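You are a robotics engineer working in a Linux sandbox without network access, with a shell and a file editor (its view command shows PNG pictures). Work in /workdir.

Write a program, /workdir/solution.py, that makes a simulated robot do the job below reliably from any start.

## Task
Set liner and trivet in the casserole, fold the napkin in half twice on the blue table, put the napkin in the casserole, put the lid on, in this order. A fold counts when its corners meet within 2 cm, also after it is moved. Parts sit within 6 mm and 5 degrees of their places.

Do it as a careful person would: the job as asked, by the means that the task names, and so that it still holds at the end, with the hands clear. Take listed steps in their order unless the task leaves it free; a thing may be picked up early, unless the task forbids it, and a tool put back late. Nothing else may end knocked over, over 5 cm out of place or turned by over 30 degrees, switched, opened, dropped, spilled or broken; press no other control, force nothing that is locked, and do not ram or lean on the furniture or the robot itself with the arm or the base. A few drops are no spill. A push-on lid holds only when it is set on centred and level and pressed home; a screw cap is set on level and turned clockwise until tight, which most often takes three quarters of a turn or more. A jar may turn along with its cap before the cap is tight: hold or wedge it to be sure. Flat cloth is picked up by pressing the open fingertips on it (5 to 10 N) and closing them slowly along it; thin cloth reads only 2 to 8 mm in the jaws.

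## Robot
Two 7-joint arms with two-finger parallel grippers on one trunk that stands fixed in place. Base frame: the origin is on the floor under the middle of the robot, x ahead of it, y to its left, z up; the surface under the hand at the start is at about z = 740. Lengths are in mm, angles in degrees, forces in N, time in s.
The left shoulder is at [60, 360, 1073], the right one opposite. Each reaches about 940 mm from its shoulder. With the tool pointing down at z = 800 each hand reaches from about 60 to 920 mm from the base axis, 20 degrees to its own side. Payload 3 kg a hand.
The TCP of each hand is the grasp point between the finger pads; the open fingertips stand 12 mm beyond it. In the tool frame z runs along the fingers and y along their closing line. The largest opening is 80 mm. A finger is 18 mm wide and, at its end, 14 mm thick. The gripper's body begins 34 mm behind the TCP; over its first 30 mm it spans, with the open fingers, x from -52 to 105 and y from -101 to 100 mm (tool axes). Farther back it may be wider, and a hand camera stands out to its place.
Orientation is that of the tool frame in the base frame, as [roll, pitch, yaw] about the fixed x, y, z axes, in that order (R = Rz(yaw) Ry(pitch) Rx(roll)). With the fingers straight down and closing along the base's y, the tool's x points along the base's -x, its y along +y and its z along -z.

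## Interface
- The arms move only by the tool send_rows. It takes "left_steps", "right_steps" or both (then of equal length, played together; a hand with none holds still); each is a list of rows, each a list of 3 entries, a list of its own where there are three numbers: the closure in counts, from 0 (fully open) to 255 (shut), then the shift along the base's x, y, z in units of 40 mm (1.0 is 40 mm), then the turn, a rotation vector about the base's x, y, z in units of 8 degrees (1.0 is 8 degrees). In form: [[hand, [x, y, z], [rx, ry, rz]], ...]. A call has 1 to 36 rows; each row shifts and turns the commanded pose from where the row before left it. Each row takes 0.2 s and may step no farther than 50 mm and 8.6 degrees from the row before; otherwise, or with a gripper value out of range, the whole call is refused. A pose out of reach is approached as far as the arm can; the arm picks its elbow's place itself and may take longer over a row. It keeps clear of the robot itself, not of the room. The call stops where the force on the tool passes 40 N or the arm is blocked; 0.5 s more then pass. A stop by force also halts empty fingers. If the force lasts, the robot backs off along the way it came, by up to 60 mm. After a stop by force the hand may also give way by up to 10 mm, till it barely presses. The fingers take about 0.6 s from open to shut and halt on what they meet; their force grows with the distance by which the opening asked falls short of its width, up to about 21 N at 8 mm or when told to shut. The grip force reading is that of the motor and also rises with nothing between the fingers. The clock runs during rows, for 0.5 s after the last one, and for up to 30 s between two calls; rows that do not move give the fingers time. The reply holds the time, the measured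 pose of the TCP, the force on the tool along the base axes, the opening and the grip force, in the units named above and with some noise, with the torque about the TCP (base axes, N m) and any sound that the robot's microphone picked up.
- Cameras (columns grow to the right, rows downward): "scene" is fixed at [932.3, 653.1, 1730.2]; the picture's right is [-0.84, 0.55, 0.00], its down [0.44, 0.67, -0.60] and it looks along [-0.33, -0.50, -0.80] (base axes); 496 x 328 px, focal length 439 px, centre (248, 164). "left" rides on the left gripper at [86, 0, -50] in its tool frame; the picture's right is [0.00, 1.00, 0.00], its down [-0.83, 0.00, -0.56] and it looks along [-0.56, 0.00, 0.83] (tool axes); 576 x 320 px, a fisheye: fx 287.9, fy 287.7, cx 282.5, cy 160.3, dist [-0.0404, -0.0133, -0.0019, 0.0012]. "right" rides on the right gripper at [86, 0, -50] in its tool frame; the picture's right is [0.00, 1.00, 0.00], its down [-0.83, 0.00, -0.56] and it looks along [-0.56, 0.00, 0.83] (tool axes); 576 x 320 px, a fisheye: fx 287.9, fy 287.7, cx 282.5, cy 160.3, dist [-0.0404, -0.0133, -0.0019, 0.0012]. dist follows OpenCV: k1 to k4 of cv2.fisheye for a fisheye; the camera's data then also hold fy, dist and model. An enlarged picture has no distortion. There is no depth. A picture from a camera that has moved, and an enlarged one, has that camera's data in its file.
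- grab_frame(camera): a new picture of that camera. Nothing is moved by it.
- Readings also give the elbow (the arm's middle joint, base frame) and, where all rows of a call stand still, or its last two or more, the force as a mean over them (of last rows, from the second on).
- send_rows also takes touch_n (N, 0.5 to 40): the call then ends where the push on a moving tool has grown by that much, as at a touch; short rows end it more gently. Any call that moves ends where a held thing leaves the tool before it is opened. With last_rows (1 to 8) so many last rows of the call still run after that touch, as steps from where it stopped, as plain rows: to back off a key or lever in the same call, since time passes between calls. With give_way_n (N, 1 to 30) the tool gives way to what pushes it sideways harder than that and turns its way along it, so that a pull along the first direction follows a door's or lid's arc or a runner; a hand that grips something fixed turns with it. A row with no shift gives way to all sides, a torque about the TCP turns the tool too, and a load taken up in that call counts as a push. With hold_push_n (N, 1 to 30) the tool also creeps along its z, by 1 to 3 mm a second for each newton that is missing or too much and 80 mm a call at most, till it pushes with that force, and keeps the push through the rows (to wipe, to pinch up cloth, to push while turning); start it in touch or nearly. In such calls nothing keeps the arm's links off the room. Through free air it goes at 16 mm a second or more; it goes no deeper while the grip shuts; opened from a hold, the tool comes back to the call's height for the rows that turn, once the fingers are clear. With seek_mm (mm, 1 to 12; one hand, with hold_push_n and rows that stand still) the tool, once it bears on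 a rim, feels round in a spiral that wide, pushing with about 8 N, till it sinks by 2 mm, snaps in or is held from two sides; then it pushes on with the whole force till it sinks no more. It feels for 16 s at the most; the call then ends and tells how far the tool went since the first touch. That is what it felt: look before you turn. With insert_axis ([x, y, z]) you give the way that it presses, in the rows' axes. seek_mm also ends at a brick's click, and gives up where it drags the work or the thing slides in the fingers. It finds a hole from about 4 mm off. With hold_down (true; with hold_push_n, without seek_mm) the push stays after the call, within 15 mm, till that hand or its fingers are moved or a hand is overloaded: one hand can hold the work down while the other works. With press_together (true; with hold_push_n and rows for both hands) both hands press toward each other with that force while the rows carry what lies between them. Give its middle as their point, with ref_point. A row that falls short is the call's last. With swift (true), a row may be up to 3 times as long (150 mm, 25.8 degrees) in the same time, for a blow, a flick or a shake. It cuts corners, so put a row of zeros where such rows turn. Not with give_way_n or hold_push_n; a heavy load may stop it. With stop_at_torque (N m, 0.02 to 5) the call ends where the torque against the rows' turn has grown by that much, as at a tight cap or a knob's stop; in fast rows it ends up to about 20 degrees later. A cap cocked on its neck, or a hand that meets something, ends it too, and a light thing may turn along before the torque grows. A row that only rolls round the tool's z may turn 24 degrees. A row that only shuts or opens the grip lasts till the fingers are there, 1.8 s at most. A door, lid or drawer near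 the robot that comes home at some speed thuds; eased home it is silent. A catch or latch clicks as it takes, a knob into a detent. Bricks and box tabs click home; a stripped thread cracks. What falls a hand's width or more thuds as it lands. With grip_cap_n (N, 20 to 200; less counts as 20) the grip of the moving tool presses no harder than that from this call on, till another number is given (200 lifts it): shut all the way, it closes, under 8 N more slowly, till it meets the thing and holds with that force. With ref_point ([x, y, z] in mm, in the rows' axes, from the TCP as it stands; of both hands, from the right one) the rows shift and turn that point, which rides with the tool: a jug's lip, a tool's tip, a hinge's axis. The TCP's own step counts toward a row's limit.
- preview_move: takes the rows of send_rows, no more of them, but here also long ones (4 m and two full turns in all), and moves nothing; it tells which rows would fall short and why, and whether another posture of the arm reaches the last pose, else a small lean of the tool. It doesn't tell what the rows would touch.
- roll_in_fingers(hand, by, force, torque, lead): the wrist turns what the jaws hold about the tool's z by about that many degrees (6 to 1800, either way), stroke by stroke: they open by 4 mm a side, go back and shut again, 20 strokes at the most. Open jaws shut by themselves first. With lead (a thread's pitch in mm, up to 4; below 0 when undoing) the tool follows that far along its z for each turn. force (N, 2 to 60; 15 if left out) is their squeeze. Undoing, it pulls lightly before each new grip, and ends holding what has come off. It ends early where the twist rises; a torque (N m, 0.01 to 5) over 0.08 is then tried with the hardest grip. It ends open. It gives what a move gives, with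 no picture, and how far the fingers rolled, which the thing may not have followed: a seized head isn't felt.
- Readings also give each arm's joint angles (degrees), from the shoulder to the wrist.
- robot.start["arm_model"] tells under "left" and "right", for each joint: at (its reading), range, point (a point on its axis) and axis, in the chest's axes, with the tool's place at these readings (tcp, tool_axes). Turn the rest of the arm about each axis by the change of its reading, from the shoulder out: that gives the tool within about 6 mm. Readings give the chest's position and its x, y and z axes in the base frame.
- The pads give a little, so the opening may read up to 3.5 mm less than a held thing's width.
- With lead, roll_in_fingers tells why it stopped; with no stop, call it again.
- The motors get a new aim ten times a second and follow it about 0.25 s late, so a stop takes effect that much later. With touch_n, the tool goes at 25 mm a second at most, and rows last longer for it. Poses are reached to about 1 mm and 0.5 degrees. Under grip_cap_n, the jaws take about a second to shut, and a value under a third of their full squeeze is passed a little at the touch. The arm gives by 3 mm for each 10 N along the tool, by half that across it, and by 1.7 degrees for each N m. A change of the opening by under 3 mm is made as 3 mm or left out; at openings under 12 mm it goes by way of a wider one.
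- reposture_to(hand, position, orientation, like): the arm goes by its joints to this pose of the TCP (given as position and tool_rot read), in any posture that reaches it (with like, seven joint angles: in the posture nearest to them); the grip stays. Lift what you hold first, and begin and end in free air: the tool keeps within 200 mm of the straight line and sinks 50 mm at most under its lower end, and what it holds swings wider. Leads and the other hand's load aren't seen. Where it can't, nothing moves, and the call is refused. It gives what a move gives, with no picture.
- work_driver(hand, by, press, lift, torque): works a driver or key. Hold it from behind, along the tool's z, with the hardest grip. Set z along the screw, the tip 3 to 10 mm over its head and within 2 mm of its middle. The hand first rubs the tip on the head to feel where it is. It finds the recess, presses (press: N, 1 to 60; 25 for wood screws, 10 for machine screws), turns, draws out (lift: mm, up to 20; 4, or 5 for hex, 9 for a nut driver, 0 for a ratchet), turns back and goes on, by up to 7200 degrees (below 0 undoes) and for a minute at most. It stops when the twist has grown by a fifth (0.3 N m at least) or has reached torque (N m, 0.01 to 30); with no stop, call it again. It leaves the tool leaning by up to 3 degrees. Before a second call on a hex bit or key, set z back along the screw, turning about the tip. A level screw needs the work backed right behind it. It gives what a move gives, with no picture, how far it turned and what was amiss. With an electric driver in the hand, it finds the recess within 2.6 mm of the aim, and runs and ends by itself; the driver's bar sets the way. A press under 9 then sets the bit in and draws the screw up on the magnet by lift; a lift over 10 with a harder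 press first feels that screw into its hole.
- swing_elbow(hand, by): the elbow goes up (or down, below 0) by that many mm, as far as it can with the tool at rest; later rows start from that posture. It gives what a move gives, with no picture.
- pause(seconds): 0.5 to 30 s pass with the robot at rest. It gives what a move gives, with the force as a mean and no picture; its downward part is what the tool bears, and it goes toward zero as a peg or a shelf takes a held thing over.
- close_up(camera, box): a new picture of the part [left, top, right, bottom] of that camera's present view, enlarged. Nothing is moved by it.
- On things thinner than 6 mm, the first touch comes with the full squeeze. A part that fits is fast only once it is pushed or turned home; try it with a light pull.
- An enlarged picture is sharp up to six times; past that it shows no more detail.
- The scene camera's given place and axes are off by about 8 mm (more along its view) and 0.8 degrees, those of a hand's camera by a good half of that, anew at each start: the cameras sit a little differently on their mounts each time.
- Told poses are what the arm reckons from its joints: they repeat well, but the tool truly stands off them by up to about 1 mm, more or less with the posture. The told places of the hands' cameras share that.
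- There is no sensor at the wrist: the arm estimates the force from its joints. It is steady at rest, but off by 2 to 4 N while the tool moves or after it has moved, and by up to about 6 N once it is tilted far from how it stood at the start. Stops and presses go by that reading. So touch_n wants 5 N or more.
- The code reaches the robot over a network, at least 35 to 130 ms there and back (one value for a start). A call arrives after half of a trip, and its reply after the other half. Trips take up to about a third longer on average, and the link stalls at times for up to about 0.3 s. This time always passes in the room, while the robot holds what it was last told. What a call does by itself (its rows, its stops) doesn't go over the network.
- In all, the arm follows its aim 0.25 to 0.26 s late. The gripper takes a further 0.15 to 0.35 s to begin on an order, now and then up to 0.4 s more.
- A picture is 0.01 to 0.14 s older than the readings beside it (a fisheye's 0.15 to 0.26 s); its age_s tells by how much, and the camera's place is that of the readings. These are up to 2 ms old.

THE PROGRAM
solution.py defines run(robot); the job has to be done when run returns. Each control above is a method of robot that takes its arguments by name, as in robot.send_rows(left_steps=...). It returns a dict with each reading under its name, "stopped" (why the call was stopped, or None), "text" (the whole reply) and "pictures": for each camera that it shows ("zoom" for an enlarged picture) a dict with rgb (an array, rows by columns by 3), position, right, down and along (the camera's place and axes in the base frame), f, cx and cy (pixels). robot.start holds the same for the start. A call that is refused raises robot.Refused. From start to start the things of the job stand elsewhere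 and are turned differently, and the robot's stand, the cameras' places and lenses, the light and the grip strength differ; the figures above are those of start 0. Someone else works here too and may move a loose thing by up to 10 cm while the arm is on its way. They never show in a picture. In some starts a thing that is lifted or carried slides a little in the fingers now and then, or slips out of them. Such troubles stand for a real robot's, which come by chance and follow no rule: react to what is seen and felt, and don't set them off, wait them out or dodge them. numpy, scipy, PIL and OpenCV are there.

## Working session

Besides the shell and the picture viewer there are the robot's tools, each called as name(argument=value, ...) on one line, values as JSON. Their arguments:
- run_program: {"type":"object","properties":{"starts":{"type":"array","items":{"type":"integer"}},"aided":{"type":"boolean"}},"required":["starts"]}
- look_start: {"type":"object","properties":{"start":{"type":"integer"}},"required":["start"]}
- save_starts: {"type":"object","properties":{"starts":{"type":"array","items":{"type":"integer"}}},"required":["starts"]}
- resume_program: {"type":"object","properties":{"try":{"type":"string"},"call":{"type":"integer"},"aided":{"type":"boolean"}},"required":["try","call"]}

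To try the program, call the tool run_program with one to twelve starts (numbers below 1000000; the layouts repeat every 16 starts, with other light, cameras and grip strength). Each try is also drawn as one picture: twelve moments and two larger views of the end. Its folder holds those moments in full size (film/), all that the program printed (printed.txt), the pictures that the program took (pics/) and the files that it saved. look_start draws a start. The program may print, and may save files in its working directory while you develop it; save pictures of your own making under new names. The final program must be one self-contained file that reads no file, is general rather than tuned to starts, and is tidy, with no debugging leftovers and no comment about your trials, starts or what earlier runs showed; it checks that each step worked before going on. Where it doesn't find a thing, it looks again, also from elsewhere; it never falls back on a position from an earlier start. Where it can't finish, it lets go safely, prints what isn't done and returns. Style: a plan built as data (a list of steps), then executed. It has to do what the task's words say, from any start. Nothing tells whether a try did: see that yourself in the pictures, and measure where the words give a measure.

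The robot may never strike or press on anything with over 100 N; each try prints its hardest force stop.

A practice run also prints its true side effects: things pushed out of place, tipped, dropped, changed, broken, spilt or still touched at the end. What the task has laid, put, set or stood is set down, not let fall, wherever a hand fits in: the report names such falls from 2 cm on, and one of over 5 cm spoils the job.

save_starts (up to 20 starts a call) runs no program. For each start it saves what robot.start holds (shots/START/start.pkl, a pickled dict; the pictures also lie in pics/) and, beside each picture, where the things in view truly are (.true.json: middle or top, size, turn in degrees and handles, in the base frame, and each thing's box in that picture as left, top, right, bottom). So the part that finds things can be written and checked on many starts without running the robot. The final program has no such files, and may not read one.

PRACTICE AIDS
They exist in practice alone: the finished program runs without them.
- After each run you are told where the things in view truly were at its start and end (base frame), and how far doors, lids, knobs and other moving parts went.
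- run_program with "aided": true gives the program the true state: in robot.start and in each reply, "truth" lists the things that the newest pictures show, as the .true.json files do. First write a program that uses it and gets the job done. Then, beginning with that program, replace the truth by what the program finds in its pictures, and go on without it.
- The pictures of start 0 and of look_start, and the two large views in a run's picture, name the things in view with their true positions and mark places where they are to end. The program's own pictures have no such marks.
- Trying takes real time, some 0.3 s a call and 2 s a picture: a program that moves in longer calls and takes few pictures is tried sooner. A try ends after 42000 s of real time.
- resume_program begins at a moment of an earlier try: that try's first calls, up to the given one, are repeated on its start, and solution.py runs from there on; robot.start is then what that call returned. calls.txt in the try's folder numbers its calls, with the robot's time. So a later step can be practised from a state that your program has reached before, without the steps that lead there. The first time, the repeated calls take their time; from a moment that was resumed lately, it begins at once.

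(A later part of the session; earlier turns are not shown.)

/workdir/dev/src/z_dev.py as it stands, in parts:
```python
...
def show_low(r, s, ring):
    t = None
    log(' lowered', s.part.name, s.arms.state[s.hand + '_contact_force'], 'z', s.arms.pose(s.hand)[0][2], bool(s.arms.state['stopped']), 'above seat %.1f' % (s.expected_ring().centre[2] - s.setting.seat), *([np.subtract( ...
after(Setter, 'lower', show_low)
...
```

run_program(starts=[158,159,168,169,170,171,172,173,174,175,176,177], aided=true)

```text
start 158: the program ran to its end; ended at 484 s after 255 calls; force stops 0; side effects: none; picture: runs/080_start158/film.png
truly, at the start (base frame, mm): casserole middle [563.0, -42.0, 768.0], turned -86.0 degrees; steel liner middle [593.0, -367.0, 767.0], turned 60.0 degrees; steel trivet middle [511.0, 587.0, 750.0], turned 79.0 degrees; napkin middle [545.0, 233.0, 741.0], its own corners [[408.0, 352.0, 741.0], [431.0, 94.0, 742.0], [682.0, 113.0, 743.0], [666.0, 371.0, 742.0]], 100% lying open; blue table top [750.0, 100.0, 740.0], turned -90.0 degrees; casserole top [563.0, -42.0, 756.0], turned -86.0 degrees; casserole lid middle [882.0, 107.0, 763.0], turned -92.0 degrees
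truly, at the end (base frame, mm): casserole middle [563.0, -43.0, 768.0], turned -86.0 degrees; steel liner middle [564.0, -42.0, 775.0], turned 61.0 degrees; blue table top [750.0, 100.0, 740.0], turned -90.0 degrees; casserole lid middle [565.0, -42.0, 817.0], turned -93.0 degrees
Done.

start 159: the program ran to its end; ended at 503 s after 281 calls; force stops 0; side effects: none; picture: runs/080_start159/film.png
truly, at the start (base frame, mm): casserole middle [499.0, -134.0, 768.0], turned 11.0 degrees; steel liner middle [487.0, -423.0, 767.0], turned 179.0 degrees; steel trivet middle [630.0, 499.0, 750.0], turned 116.0 degrees; napkin middle [520.0, 188.0, 741.0], its own corners [[384.0, 308.0, 741.0], [405.0, 50.0, 743.0], [656.0, 67.0, 743.0], [642.0, 325.0, 742.0]], 100% lying open; blue table top [700.0, 50.0, 740.0], turned -90.0 degrees; casserole top [499.0, -134.0, 756.0], turned 11.0 degrees; casserole lid middle [850.0, 70.0, 763.0], turned 177.0 degrees
truly, at the end (base frame, mm): casserole middle [499.0, -134.0, 768.0], turned 11.0 degrees; steel liner middle [500.0, -134.0, 775.0], turned 178.0 degrees; blue table top [700.0, 50.0, 740.0], turned -90.0 degrees; casserole lid middle [501.0, -133.0, 817.0], turned 176.0 degrees
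Done.

start 168: the program ran to its end; ended at 503 s after 279 calls; force stops 0; side effects: none; picture: runs/080_start168/film.png
truly, at the start (base frame, mm): casserole middle [494.0, -245.0, 768.0], turned -91.0 degrees; steel liner middle [493.0, -565.0, 767.0], turned -121.0 degrees; steel trivet middle [643.0, 386.0, 750.0], turned 94.0 degrees; napkin middle [482.0, 34.0, 741.0], its own corners [[349.0, 157.0, 741.0], [363.0, -101.0, 742.0], [615.0, -90.0, 743.0], [607.0, 168.0, 742.0]], 100% lying open; blue table top [700.0, -100.0, 740.0], turned -90.0 degrees; casserole top [494.0, -245.0, 756.0], turned -91.0 degrees; casserole lid middle [822.0, 41.0, 763.0], turned 1.0 degrees
truly, at the end (base frame, mm): casserole middle [494.0, -245.0, 768.0], turned -91.0 degrees; steel liner middle [497.0, -244.0, 775.0], turned -121.0 degrees; steel trivet middle [497.0, -243.0, 762.0], turned 96.0 degrees; napkin middle [494.0, -248.0, 759.0], its own corners [[532.0, -328.0, 760.0], [528.0, -323.0, 758.0], [522.0, -328.0, 757.0], [529.0, -329.0, 761.0]], 27% lying open; blue table top [700.0, -100.0, 740.0], turned -90.0 degrees; casserole top [494.0, -245.0, 756.0], turned -91.0 degrees; casserole lid middle [497.0, -243.0, 817.0], turned 1.0 degrees
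put the lid on: the lid has been moved
Done.

start 169: the program ran to its end; ended at 917 s after 459 calls; force stops 0; side effects: none; picture: runs/080_start169/film.png
truly, at the start (base frame, mm): casserole middle [550.0, -176.0, 768.0], turned 177.0 degrees; steel liner middle [523.0, -487.0, 767.0], turned -179.0 degrees; steel trivet middle [671.0, 474.0, 750.0], turned 165.0 degrees; napkin middle [570.0, 138.0, 741.0], its own corners [[434.0, 258.0, 741.0], [455.0, 0.0, 743.0], [706.0, 17.0, 743.0], [692.0, 275.0, 742.0]], 100% lying open; blue table top [750.0, 0.0, 740.0], turned -90.0 degrees; casserole top [550.0, -176.0, 756.0], turned 177.0 degrees; casserole lid middle [912.0, -101.0, 763.0], turned 67.0 degrees
truly, at the end (base frame, mm): casserole middle [550.0, -176.0, 768.0], turned 177.0 degrees; steel liner middle [552.0, -176.0, 775.0], turned -180.0 degrees; steel trivet middle [552.0, -175.0, 762.0], turned 164.0 degrees; blue table top [750.0, 0.0, 740.0], turned -90.0 degrees; casserole lid middle [552.0, -177.0, 817.0], turned 63.0 degrees
fold the napkin in half again: the pinch did not gather all layers evenly
fold the napkin in half again: the pinch did not gather all layers evenly
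fold the napkin in half again: the pinch did not gather all layers evenly
fold the napkin in half again: the pinch did not gather all layers evenly
fold the napkin in half again: the pinch did not gather all layers evenly
fold the napkin in half again: the pinch did not gather all layers evenly
fold the napkin in half again: the napkin has been moved
Done.

start 170: the program ran to its end; ended at 547 s after 297 calls; force stops 0; side effects: none; picture: runs/080_start170/film.png
truly, at the start (base frame, mm): casserole middle [541.0, -235.0, 768.0], turned -91.0 degrees; steel liner middle [536.0, -524.0, 767.0], turned 17.0 degrees; steel trivet middle [589.0, 376.0, 750.0], turned 124.0 degrees; napkin middle [559.0, 81.0, 741.0], its own corners [[430.0, 208.0, 741.0], [436.0, -50.0, 742.0], [688.0, -47.0, 743.0], [688.0, 211.0, 742.0]], 100% lying open; blue table top [750.0, -50.0, 740.0], turned -90.0 degrees; casserole top [541.0, -235.0, 756.0], turned -91.0 degrees; casserole lid middle [897.0, -172.0, 763.0], turned 137.0 degrees
truly, at the end (base frame, mm): casserole middle [540.0, -234.0, 768.0], turned -91.0 degrees; steel liner middle [542.0, -235.0, 775.0], turned 19.0 degrees; steel trivet middle [542.0, -233.0, 762.0], turned 127.0 degrees; blue table top [750.0, -50.0, 740.0], turned -90.0 degrees; casserole lid middle [543.0, -235.0, 817.0], turned 137.0 degrees
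put the lid on: stopped in row 7 (right hand): the held thing left the tool; the commanded pose is now the measured one
Done.

start 171: the program ran to its end; ended at 516 s after 275 calls; force stops 0; side effects: none; picture: runs/080_start171/film.png
truly, at the start (base frame, mm): casserole middle [508.0, -188.0, 768.0], turned -93.0 degrees; steel liner middle [588.0, -511.0, 767.0], turned -61.0 degrees; steel trivet middle [541.0, 359.0, 750.0], turned 6.0 degrees; napkin middle [487.0, 113.0, 741.0], its own corners [[347.0, 228.0, 741.0], [376.0, -29.0, 742.0], [627.0, -3.0, 743.0], [604.0, 254.0, 742.0]], 100% lying open; blue table top [700.0, -50.0, 740.0], turned -90.0 degrees; casserole top [508.0, -188.0, 756.0], turned -93.0 degrees; casserole lid middle [828.0, -72.0, 763.0], turned -113.0 degrees
truly, at the end (base frame, mm): casserole middle [507.0, -188.0, 768.0], turned -93.0 degrees; steel liner middle [509.0, -189.0, 775.0], turned -62.0 degrees; steel trivet middle [508.0, -187.0, 762.0], turned 7.0 degrees; blue table top [700.0, -50.0, 740.0], turned -90.0 degrees; casserole lid middle [510.0, -189.0, 817.0], turned -113.0 degrees
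Done.

start 172: the program ran to its end; ended at 554 s after 290 calls; force stops 0; side effects: none; picture: runs/080_start172/film.png
truly, at the start (base frame, mm): casserole middle [582.0, -53.0, 768.0], turned -93.0 degrees; steel liner middle [595.0, -346.0, 767.0], turned -103.0 degrees; steel trivet middle [665.0, 528.0, 750.0], turned 135.0 degrees; napkin middle [494.0, 243.0, 741.0], its own corners [[365.0, 370.0, 741.0], [371.0, 112.0, 742.0], [623.0, 115.0, 743.0], [623.0, 373.0, 742.0]], 100% lying open; blue table top [700.0, 100.0, 740.0], turned -90.0 degrees; casserole top [582.0, -53.0, 756.0], turned -93.0 degrees; casserole lid middle [894.0, 166.0, 763.0], turned 124.0 degrees
truly, at the end (base frame, mm): casserole middle [582.0, -53.0, 768.0], turned -93.0 degrees; steel liner middle [584.0, -52.0, 775.0], turned -101.0 degrees; blue table top [700.0, 100.0, 740.0], turned -90.0 degrees; casserole lid middle [585.0, -51.0, 817.0], turned 124.0 degrees
fold the napkin in half again: the pinch did not gather all layers evenly
Done.

start 173: the program ran to its end; ended at 524 s after 288 calls; force stops 0; side effects: none; picture: runs/080_start173/film.png
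truly, at the start (base frame, mm): casserole middle [542.0, -111.0, 768.0], turned -93.0 degrees; steel liner middle [550.0, -445.0, 767.0], turned -87.0 degrees; steel trivet middle [540.0, 488.0, 750.0], turned -117.0 degrees; napkin middle [482.0, 177.0, 741.0], its own corners [[342.0, 292.0, 741.0], [372.0, 35.0, 741.0], [622.0, 61.0, 743.0], [599.0, 318.0, 742.0]], 100% lying open; blue table top [700.0, 50.0, 740.0], turned -90.0 degrees; casserole top [542.0, -111.0, 756.0], turned -93.0 degrees; casserole lid middle [855.0, 178.0, 763.0], turned 23.0 degrees
truly, at the end (base frame, mm): casserole middle [541.0, -111.0, 768.0], turned -93.0 degrees; steel liner middle [542.0, -111.0, 775.0], turned -83.0 degrees; steel trivet middle [543.0, -110.0, 762.0], turned -115.0 degrees; blue table top [700.0, 50.0, 740.0], turned -90.0 degrees; casserole lid middle [543.0, -111.0, 817.0], turned 22.0 degrees
Done.

start 174: the program ran to its end; ended at 521 s after 286 calls; force stops 0; side effects: none; picture: runs/080_start174/film.png
truly, at the start (base frame, mm): casserole middle [563.0, -42.0, 768.0], turned -86.0 degrees; steel liner middle [593.0, -367.0, 767.0], turned 60.0 degrees; steel trivet middle [511.0, 587.0, 750.0], turned 79.0 degrees; napkin middle [545.0, 233.0, 741.0], its own corners [[408.0, 352.0, 741.0], [431.0, 94.0, 742.0], [682.0, 113.0, 743.0], [666.0, 371.0, 742.0]], 100% lying open; blue table top [750.0, 100.0, 740.0], turned -90.0 degrees; casserole top [563.0, -42.0, 756.0], turned -86.0 degrees; casserole lid middle [882.0, 107.0, 763.0], turned -92.0 degrees
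truly, at the end (base frame, mm): casserole middle [563.0, -42.0, 768.0], turned -86.0 degrees; steel liner middle [564.0, -42.0, 775.0], turned 61.0 degrees; blue table top [750.0, 100.0, 740.0], turned -90.0 degrees; casserole lid middle [564.0, -41.0, 817.0], turned -93.0 degrees
Done.

start 175: the program ran to its end; ended at 577 s after 306 calls; force stops 0; side effects: none; picture: runs/080_start175/film.png
truly, at the start (base frame, mm): casserole middle [499.0, -134.0, 768.0], turned 11.0 degrees; steel liner middle [487.0, -422.0, 767.0], turned 179.0 degrees; steel trivet middle [630.0, 500.0, 750.0], turned 116.0 degrees; napkin middle [520.0, 188.0, 741.0], its own corners [[384.0, 308.0, 741.0], [405.0, 50.0, 743.0], [656.0, 67.0, 743.0], [642.0, 325.0, 742.0]], 100% lying open; blue table top [700.0, 50.0, 740.0], turned -90.0 degrees; casserole top [499.0, -134.0, 756.0], turned 11.0 degrees; casserole lid middle [850.0, 71.0, 763.0], turned 177.0 degrees
truly, at the end (base frame, mm): casserole middle [499.0, -134.0, 768.0], turned 11.0 degrees; steel liner middle [500.0, -133.0, 775.0], turned 179.0 degrees; blue table top [700.0, 50.0, 740.0], turned -90.0 degrees; casserole lid middle [499.0, -132.0, 817.0], turned 175.0 degrees
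put the lid on: stopped in row 6 (left hand): the held thing left the tool; the commanded pose is now the measured one
put the lid on: stopped in row 7 (left hand): the held thing left the tool; the commanded pose is now the measured one
Done.

start 176: the program ran to its end; ended at 723 s after 375 calls; force stops 0; side effects: none; picture: runs/080_start176/film.png
truly, at the start (base frame, mm): casserole middle [498.0, -149.0, 768.0], turned -96.0 degrees; steel liner middle [669.0, -461.0, 767.0], turned -122.0 degrees; steel trivet middle [554.0, 423.0, 750.0], turned 29.0 degrees; napkin middle [500.0, 133.0, 741.0], its own corners [[367.0, 257.0, 741.0], [380.0, -2.0, 742.0], [632.0, 8.0, 743.0], [626.0, 267.0, 742.0]], 100% lying open; blue table top [700.0, 0.0, 740.0], turned -90.0 degrees; casserole top [498.0, -149.0, 756.0], turned -96.0 degrees; casserole lid middle [856.0, 51.0, 763.0], turned -134.0 degrees
truly, at the end (base frame, mm): casserole middle [498.0, -149.0, 768.0], turned -96.0 degrees; blue table top [700.0, 0.0, 740.0], turned -90.0 degrees; casserole lid middle [499.0, -148.0, 817.0], turned -134.0 degrees
fold the napkin in half again: the pinch did not gather all layers evenly
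fold the napkin in half again: the pinch did not gather all layers evenly
fold the napkin in half again: the pinch did not gather all layers evenly
fold the napkin in half again: the pinch did not gather all layers evenly
Done.

start 177: the program ran to its end; ended at 968 s after 496 calls; force stops 0; side effects: none; picture: runs/080_start177/film.png
truly, at the start (base frame, mm): casserole middle [540.0, -216.0, 768.0], turned -106.0 degrees; steel liner middle [477.0, -517.0, 767.0], turned -87.0 degrees; steel trivet middle [647.0, 397.0, 750.0], turned 77.0 degrees; napkin middle [520.0, 88.0, 741.0], its own corners [[384.0, 208.0, 741.0], [405.0, -50.0, 743.0], [656.0, -33.0, 743.0], [642.0, 225.0, 742.0]], 100% lying open; blue table top [700.0, -50.0, 740.0], turned -90.0 degrees; casserole top [540.0, -216.0, 756.0], turned -106.0 degrees; casserole lid middle [857.0, 0.0, 763.0], turned 103.0 degrees
truly, at the end (base frame, mm): casserole middle [539.0, -216.0, 768.0], turned -105.0 degrees; steel liner middle [540.0, -216.0, 775.0], turned -85.0 degrees; steel trivet middle [540.0, -214.0, 762.0], turned 78.0 degrees; blue table top [700.0, -50.0, 740.0], turned -90.0 degrees; casserole lid middle [541.0, -216.0, 817.0], turned 103.0 degrees
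fold the napkin in half again: the pinch did not gather all layers evenly
fold the napkin in half again: the pinch did not gather all layers evenly
fold the napkin in half again: the pinch did not gather all layers evenly
fold the napkin in half again: the pinch did not gather all layers evenly
fold the napkin in half again: the pinch did not gather all layers evenly
fold the napkin in half again: the pinch did not gather all layers evenly
fold the napkin in half again: the pinch did not gather all layers evenly
fold the napkin in half again: the pinch did not gather all layers evenly
Done.
```

```bash
cd /workdir/dev; python3 fs.py 080 | cut -c1-300; cd ../runs; for p in liner trivet lid; do grep -h "lowered $p" 080*/log.txt | sed 's/.*\] z //; s/above seat//; s/True/T/; s/False/F/' | tr '\n' ';'; echo; done; grep -h "CASSEROLE" 080*/log.txt
```

```text
158: e-60,-58 l0,-1 [121,122,109,114] w[2.6,2.2] d[18,21,19,21] r[2.6,2.2] 125x128 S12[[3,7],[-3,11],[-4,3]] | sc[2.6,4.2] r[2.6,4.2] 126x127 S6[[3,1],[-2,5],[-2,2]]
159: e-61,-57 l-2,-1 [114,122,110,114] w[2.4,2.3] d[19,20,21,20] r[2.4,2.3] 126x128 S16[[7,0],[-4,12],[-4,1]] | sc[2.3,3.7] r[2.2,3.3] 124x126 S13[[8,0],[-1,9],[-2,3]]
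168: e-60,-57 l0,0 [120,122,108,112] w[2.7,2.3] d[18,22,18,22] r[2.7,2.3] 127x128 S13[[7,3],[-3,11],[-5,4]] | sc[2.7,3.9] r[2.7,2.7] 125x127 S10[[4,6],[-3,9],[-2,2]]
169: e-59,-57 l-1,-2 [128,124,114,111] w[2.5,1.8] d[11,17,22,20] !! e-64,-56 l-4,-4 [106,125,108,114] w[2.5,1.8] d[14,15,19,19] !! e-66,-52 l-7,-8 [112,123,110,116] w[2.2,1.8] d[13,14,17,17] !! e-67,-52 l-10,-10 [111,125,110,116] w[2.2,1.9] d[11,16,18,17] !! e-67,-54 l-10,-10 [112,126,112,116] w[2.2
170: e-58,-58 l0,0 [122,120,109,114] w[2.9,2.4] d[21,18,21,19] r[2.9,2.4] 127x128 S12[[5,4],[-3,12],[-5,2]] | sc[2.6,2.9] r[2.6,2.9] 126x126 S9[[2,4],[-3,8],[-1,1]]
171: e-60,-58 l0,0 [120,123,108,112] w[2.2,2.2] d[20,20,20,20] r[2.2,2.2] 126x129 S12[[6,3],[-3,12],[-3,2]] | sc[2.1,3.5] r[2.1,3.4] 125x127 S13[[2,1],[-7,11],[-2,1]]
172: e-62,-56 l-2,-2 [116,122,108,112] w[2.4,2.1] d[20,20,23,19] !! e-64,-63 l-1,6 [112,117,110,110] w[4.5,3] d[18,11,19,16] r[4.5,3] 127x128 S11[[8,4],[0,10],[-3,1]] | sc[2.4,3.3] r[2.4,3.3] 126x126 S6[[4,3],[1,5],[0,1]]
173: e-59,-58 l0,0 [121,118,104,109] w[2.2,2.3] d[20,24,23,25] r[2.2,2.3] 125x127 S9[[5,2],[-2,8],[-4,2]] | sc[2,2.7] r[2,2.7] 124x126 S7[[3,2],[-1,6],[-2,2]]
174: e-60,-55 l-1,-2 [120,124,109,112] w[2.2,2.2] d[18,21,19,21] r[2.2,2.2] 126x129 S14[[7,3],[-4,13],[-4,3]] | sc[2.2,3.4] r[2.2,3.1] 124x127 S11[[3,2],[-5,10],[-5,5]]
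175: e-60,-57 l0,-1 [120,121,108,112] w[2.3,2.3] d[21,19,22,20] r[2.3,2.3] 127x128 S12[[7,3],[-2,11],[-3,2]] | sc[2.3,3.1] r[2.3,2.7] 125x124 S8[[7,0],[4,2],[0,1]]
176: e-60,-58 l-1,0 [122,124,106,114] w[2.6,1.9] d[21,21,23,20] !! e-63,-63 l0,7 [111,122,98,112] w[2.6,2.9] d[34,11,34,16] !! e-66,-62 l-2,4 [110,124,110,112] w[2.6,1.9] d[21,10,20,15] !! e-65,-61 l-4,1 [110,123,103,112] w[2.6,1.9] d[24,12,26,15] !! e-66,-59 l-6,0 [110,122,108,98] w[4.8,2.2] d[22,2
177: e-60,-56 l-1,-1 [127,126,110,111] w[2.3,1.7] d[14,16,22,19] !! e-64,-55 l-2,-4 [116,128,109,110] w[4.6,1.7] d[16,18,18,21] !! e-63,-57 l-1,-4 [116,132,112,110] w[2.3,1.7] d[16,16,16,16] !! e-63,-57 l0,-4 [116,126,110,110] w[2.3,1.7] d[18,16,19,16] !! e-64,-57 l-2,-4 [112,129,111,110] w[2.3,1.7]
809.8 F  15.2;810.2 F  16.7;810.0 F  16.6;810.1 F  16.1;809.8 F  17.5;810.0 F  16.4;809.8 F  15.3;810.6 F  15.8;810.3 F  15.4;808.6 F  13.5;808.7 F  14.4;810.8 F  18.6;
816.2 F  26.0;816.4 F  27.2;815.7 F  27.1;815.9 F  26.9;816.2 F  26.3;815.6 F  27.5;816.0 F  26.0;816.7 F  27.5;816.0 F  26.4;816.3 F  23.1;816.3 F  26.0;816.0 F  25.7;
831.3 T  1.4;830.3 T  -0.1;831.2 T  2.5;830.8 T  0.6;831.6 T  1.4;830.7 T  0.2;831.6 T  2.1;830.2 T  0.3;831.9 T  2.0;831.1 T  3.0;832.1 T  1.4;832.9 T  2.5;
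```

```bash
cd /workdir/dev && ls && diff -r src src_068; wc -l src/*.py; cat build.sh
```

```text
all_left.png
all_right.png
all_scene.png
base.py
build.sh
cam.py
colstat.py
counter
ex2.py
exp13.py
fs.py
full.sh
kin.py
kin2.py
kin3.py
kin4.py
last.sh
lg.sh
lib.py
m.png
m2.png
meas.py
mont.py
out.sh
p2.py
post.py
rl.py
src
src_031
src_034
src_038
src_040
src_060
src_068
st.py
sum.py
t1.py
t2.py
t3.py
t4.py
t5.py
t6.py
t7.py
tr.py
var.sh
diff -r src/d_job.py src_068/d_job.py
30,31c30,31
< # far it may still be above its seat when the hand lets go. The liner and the trivet leave no
< # room for a finger beside them, so the outer fingertip stops over the rim below. The trivet
---
> # far it may still be above its seat when the hand touches down. The liner and the trivet leave no
> # room for a finger beside them, so the outer fingertip comes down on the rim below. The trivet
34c34
< LINER_IN = Setting(LINER, CASSEROLE, TABLE_Z + 62, LINER, rim_grips(180, -90, 0, 108.5, 8.5), 33, (1, 6), 12, 25)
---
> LINER_IN = Setting(LINER, CASSEROLE, TABLE_Z + 62, LINER, rim_grips(180, -90, 0, 108.5, 10), 33, (1, 6), 12, 25)
195d194
<         """Lowers the part till it touches down or a fingertip is just above the rim below."""
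198c197
<             self.arms.feel_down(self.hand, max(seated - 10, self.place[2] + FINGERTIP + 2), 1.5)
---
>             self.arms.feel_down(self.hand, seated - 10, 1.5)
251,255c250,253
< # it, the hands' place at the pinch, where they aim from the cloth's middle (along the line and
< # ahead), the jaws' openings to try there and the push, the least that each hand's jaws read with
< # all layers between them, the hands' way down and the room that the cloth takes meanwhile, both
< # about the spot where it comes to lie, and the hands' next place. In the second fold the right
< # fingertips press on the very edge of the lower layer, which draws it along with the upper one.
---
> # it, the hands' place at the pinch, how far ahead of the middle line they aim, the jaws' openings
> # to try there and the push, the least that each hand's jaws read with all layers between them,
> # the hands' way down and the room that the cloth takes meanwhile, both about the spot where it
> # comes to lie, and the hands' next place.
258c256
< SECOND_PINCH = Pair(0, 0, TOUCH_Z, 135, 102, 8)
---
> SECOND_PINCH = Pair(0, 0, TOUCH_Z, 135, 100, 8)
260,262c258,259
< SECOND_END = Pair(0, 0, TOUCH_Z + 12, 100, 100, 8, 22).shifted(45)
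< AT_THE_CREASE = SECOND_END.shifted(10, gap=98, tilt=0)
< FIRST_FOLD = Fold((260, 260), FIRST_PINCH, (0, 1), (38, 42, 35), 8, {'left': 1.2, 'right': 1.2},
---
> SECOND_END = Pair(0, 0, TOUCH_Z + 12, 100, 98, 8, 22).shifted(45)
> FIRST_FOLD = Fold((260, 260), FIRST_PINCH, 1, (38, 42, 35), 8, {'left': 1.2, 'right': 1.2},
265c262
< SECOND_FOLD = Fold((130, 260), SECOND_PINCH, (-1.7, -1.5), (40, 42, 38), 10, {'left': 1.4, 'right': 2.1},
---
> SECOND_FOLD = Fold((130, 260), SECOND_PINCH, -2.5, (41, 44, 38), 10, {'left': 1.4, 'right': 2.1},
267c264
<                    rectangle(SECOND_END.line, 134, 136, 100), AT_THE_CREASE)
---
>                    rectangle(SECOND_END.line, 134, 136, 100), SECOND_END.shifted(10, tilt=0))
291c288
<         self.aims = {fold.size: at(fold.aim, 0) for fold in (FIRST_FOLD, SECOND_FOLD)}
---
>         self.aims = {fold.size: fold.aim for fold in (FIRST_FOLD, SECOND_FOLD)}
376c373
<             self.aims[fold.size][1] += 2.5 * np.sign(uneven) * (abs(uneven) > 14)
---
>             self.aims[fold.size] += 2.5 * np.sign(uneven) * (abs(uneven) > 14)
410c407
<         pair = fold.pinch.about(cloth.centre + turn(UP, cloth.line) @ self.aims[fold.size])._replace(line=cloth.line)
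---
>         pair = fold.pinch.about(cloth.centre)._replace(line=cloth.line).shifted(self.aims[fold.size])
434c431
<             return Pair(*position, cloth.line, AT_THE_CREASE.gap, AT_THE_CREASE.lean, SCOOP_TILT)
---
>             return Pair(*position, cloth.line, SECOND_END.gap, SECOND_END.lean, SCOOP_TILT)
464c461
<         cloth = self.with_room(AT_THE_CREASE, 300)
---
>         cloth = self.with_room(SECOND_FOLD.then, 300)
Only in src: r_p3.py
Only in src: r_trace.py
Only in src: y_wide.py
diff -r src/z_dev.py src_068/z_dev.py
65c65
<     log(' lowered', s.part.name, s.arms.state[s.hand + '_contact_force'], 'z', s.arms.pose(s.hand)[0][2], bool(s.arms.state['stopped']), 'above seat %.1f' % (s.expected_ring().centre[2] - s.setting.seat), *([np.subtract(t['centre'], true(CASSEROLE)['centre']), t['tilt']] if t else []))
---
>     log(' lowered', s.part.name, s.arms.state[s.hand + '_contact_force'], 'above seat %.1f' % (s.expected_ring().centre[2] - s.setting.seat), *([np.subtract(t['centre'], true(CASSEROLE)['centre']), t['tilt']] if t else []))
   286 src/a_motion.py
   277 src/b_vision.py
   137 src/c_eyes.py
   553 src/d_job.py
    31 src/r_p3.py
    24 src/r_pinch.py
    13 src/r_show.py
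    34 src/r_trace.py
    48 src/x_elbow.py
   253 src/x_exp.py
    18 src/x_res.py
   131 src/x_run.py
   115 src/x_run25.py
    20 src/y_drop.py
    20 src/y_drop2.py
    51 src/y_lay.py
    15 src/y_lid.py
    55 src/y_p2.py
    22 src/y_pinch.py
    14 src/y_re.py
    21 src/y_rim.py
    76 src/y_stress.py
    12 src/y_stress2.py
    21 src/y_wide.py
   117 src/z_dev.py
  2364 total
#!/bin/bash
cd /workdir/dev/src
cat a_motion.py b_vision.py c_eyes.py d_job.py > /workdir/solution.py
if [ "$1" = dev ]; then cat z_dev.py $2 >> /workdir/solution.py; fi
python3 -m pyflakes /workdir/solution.py 2>/dev/null | head; python3 -c "import ast;ast.parse(open('/workdir/solution.py').read())"; wc -l /workdir/solution.py
```

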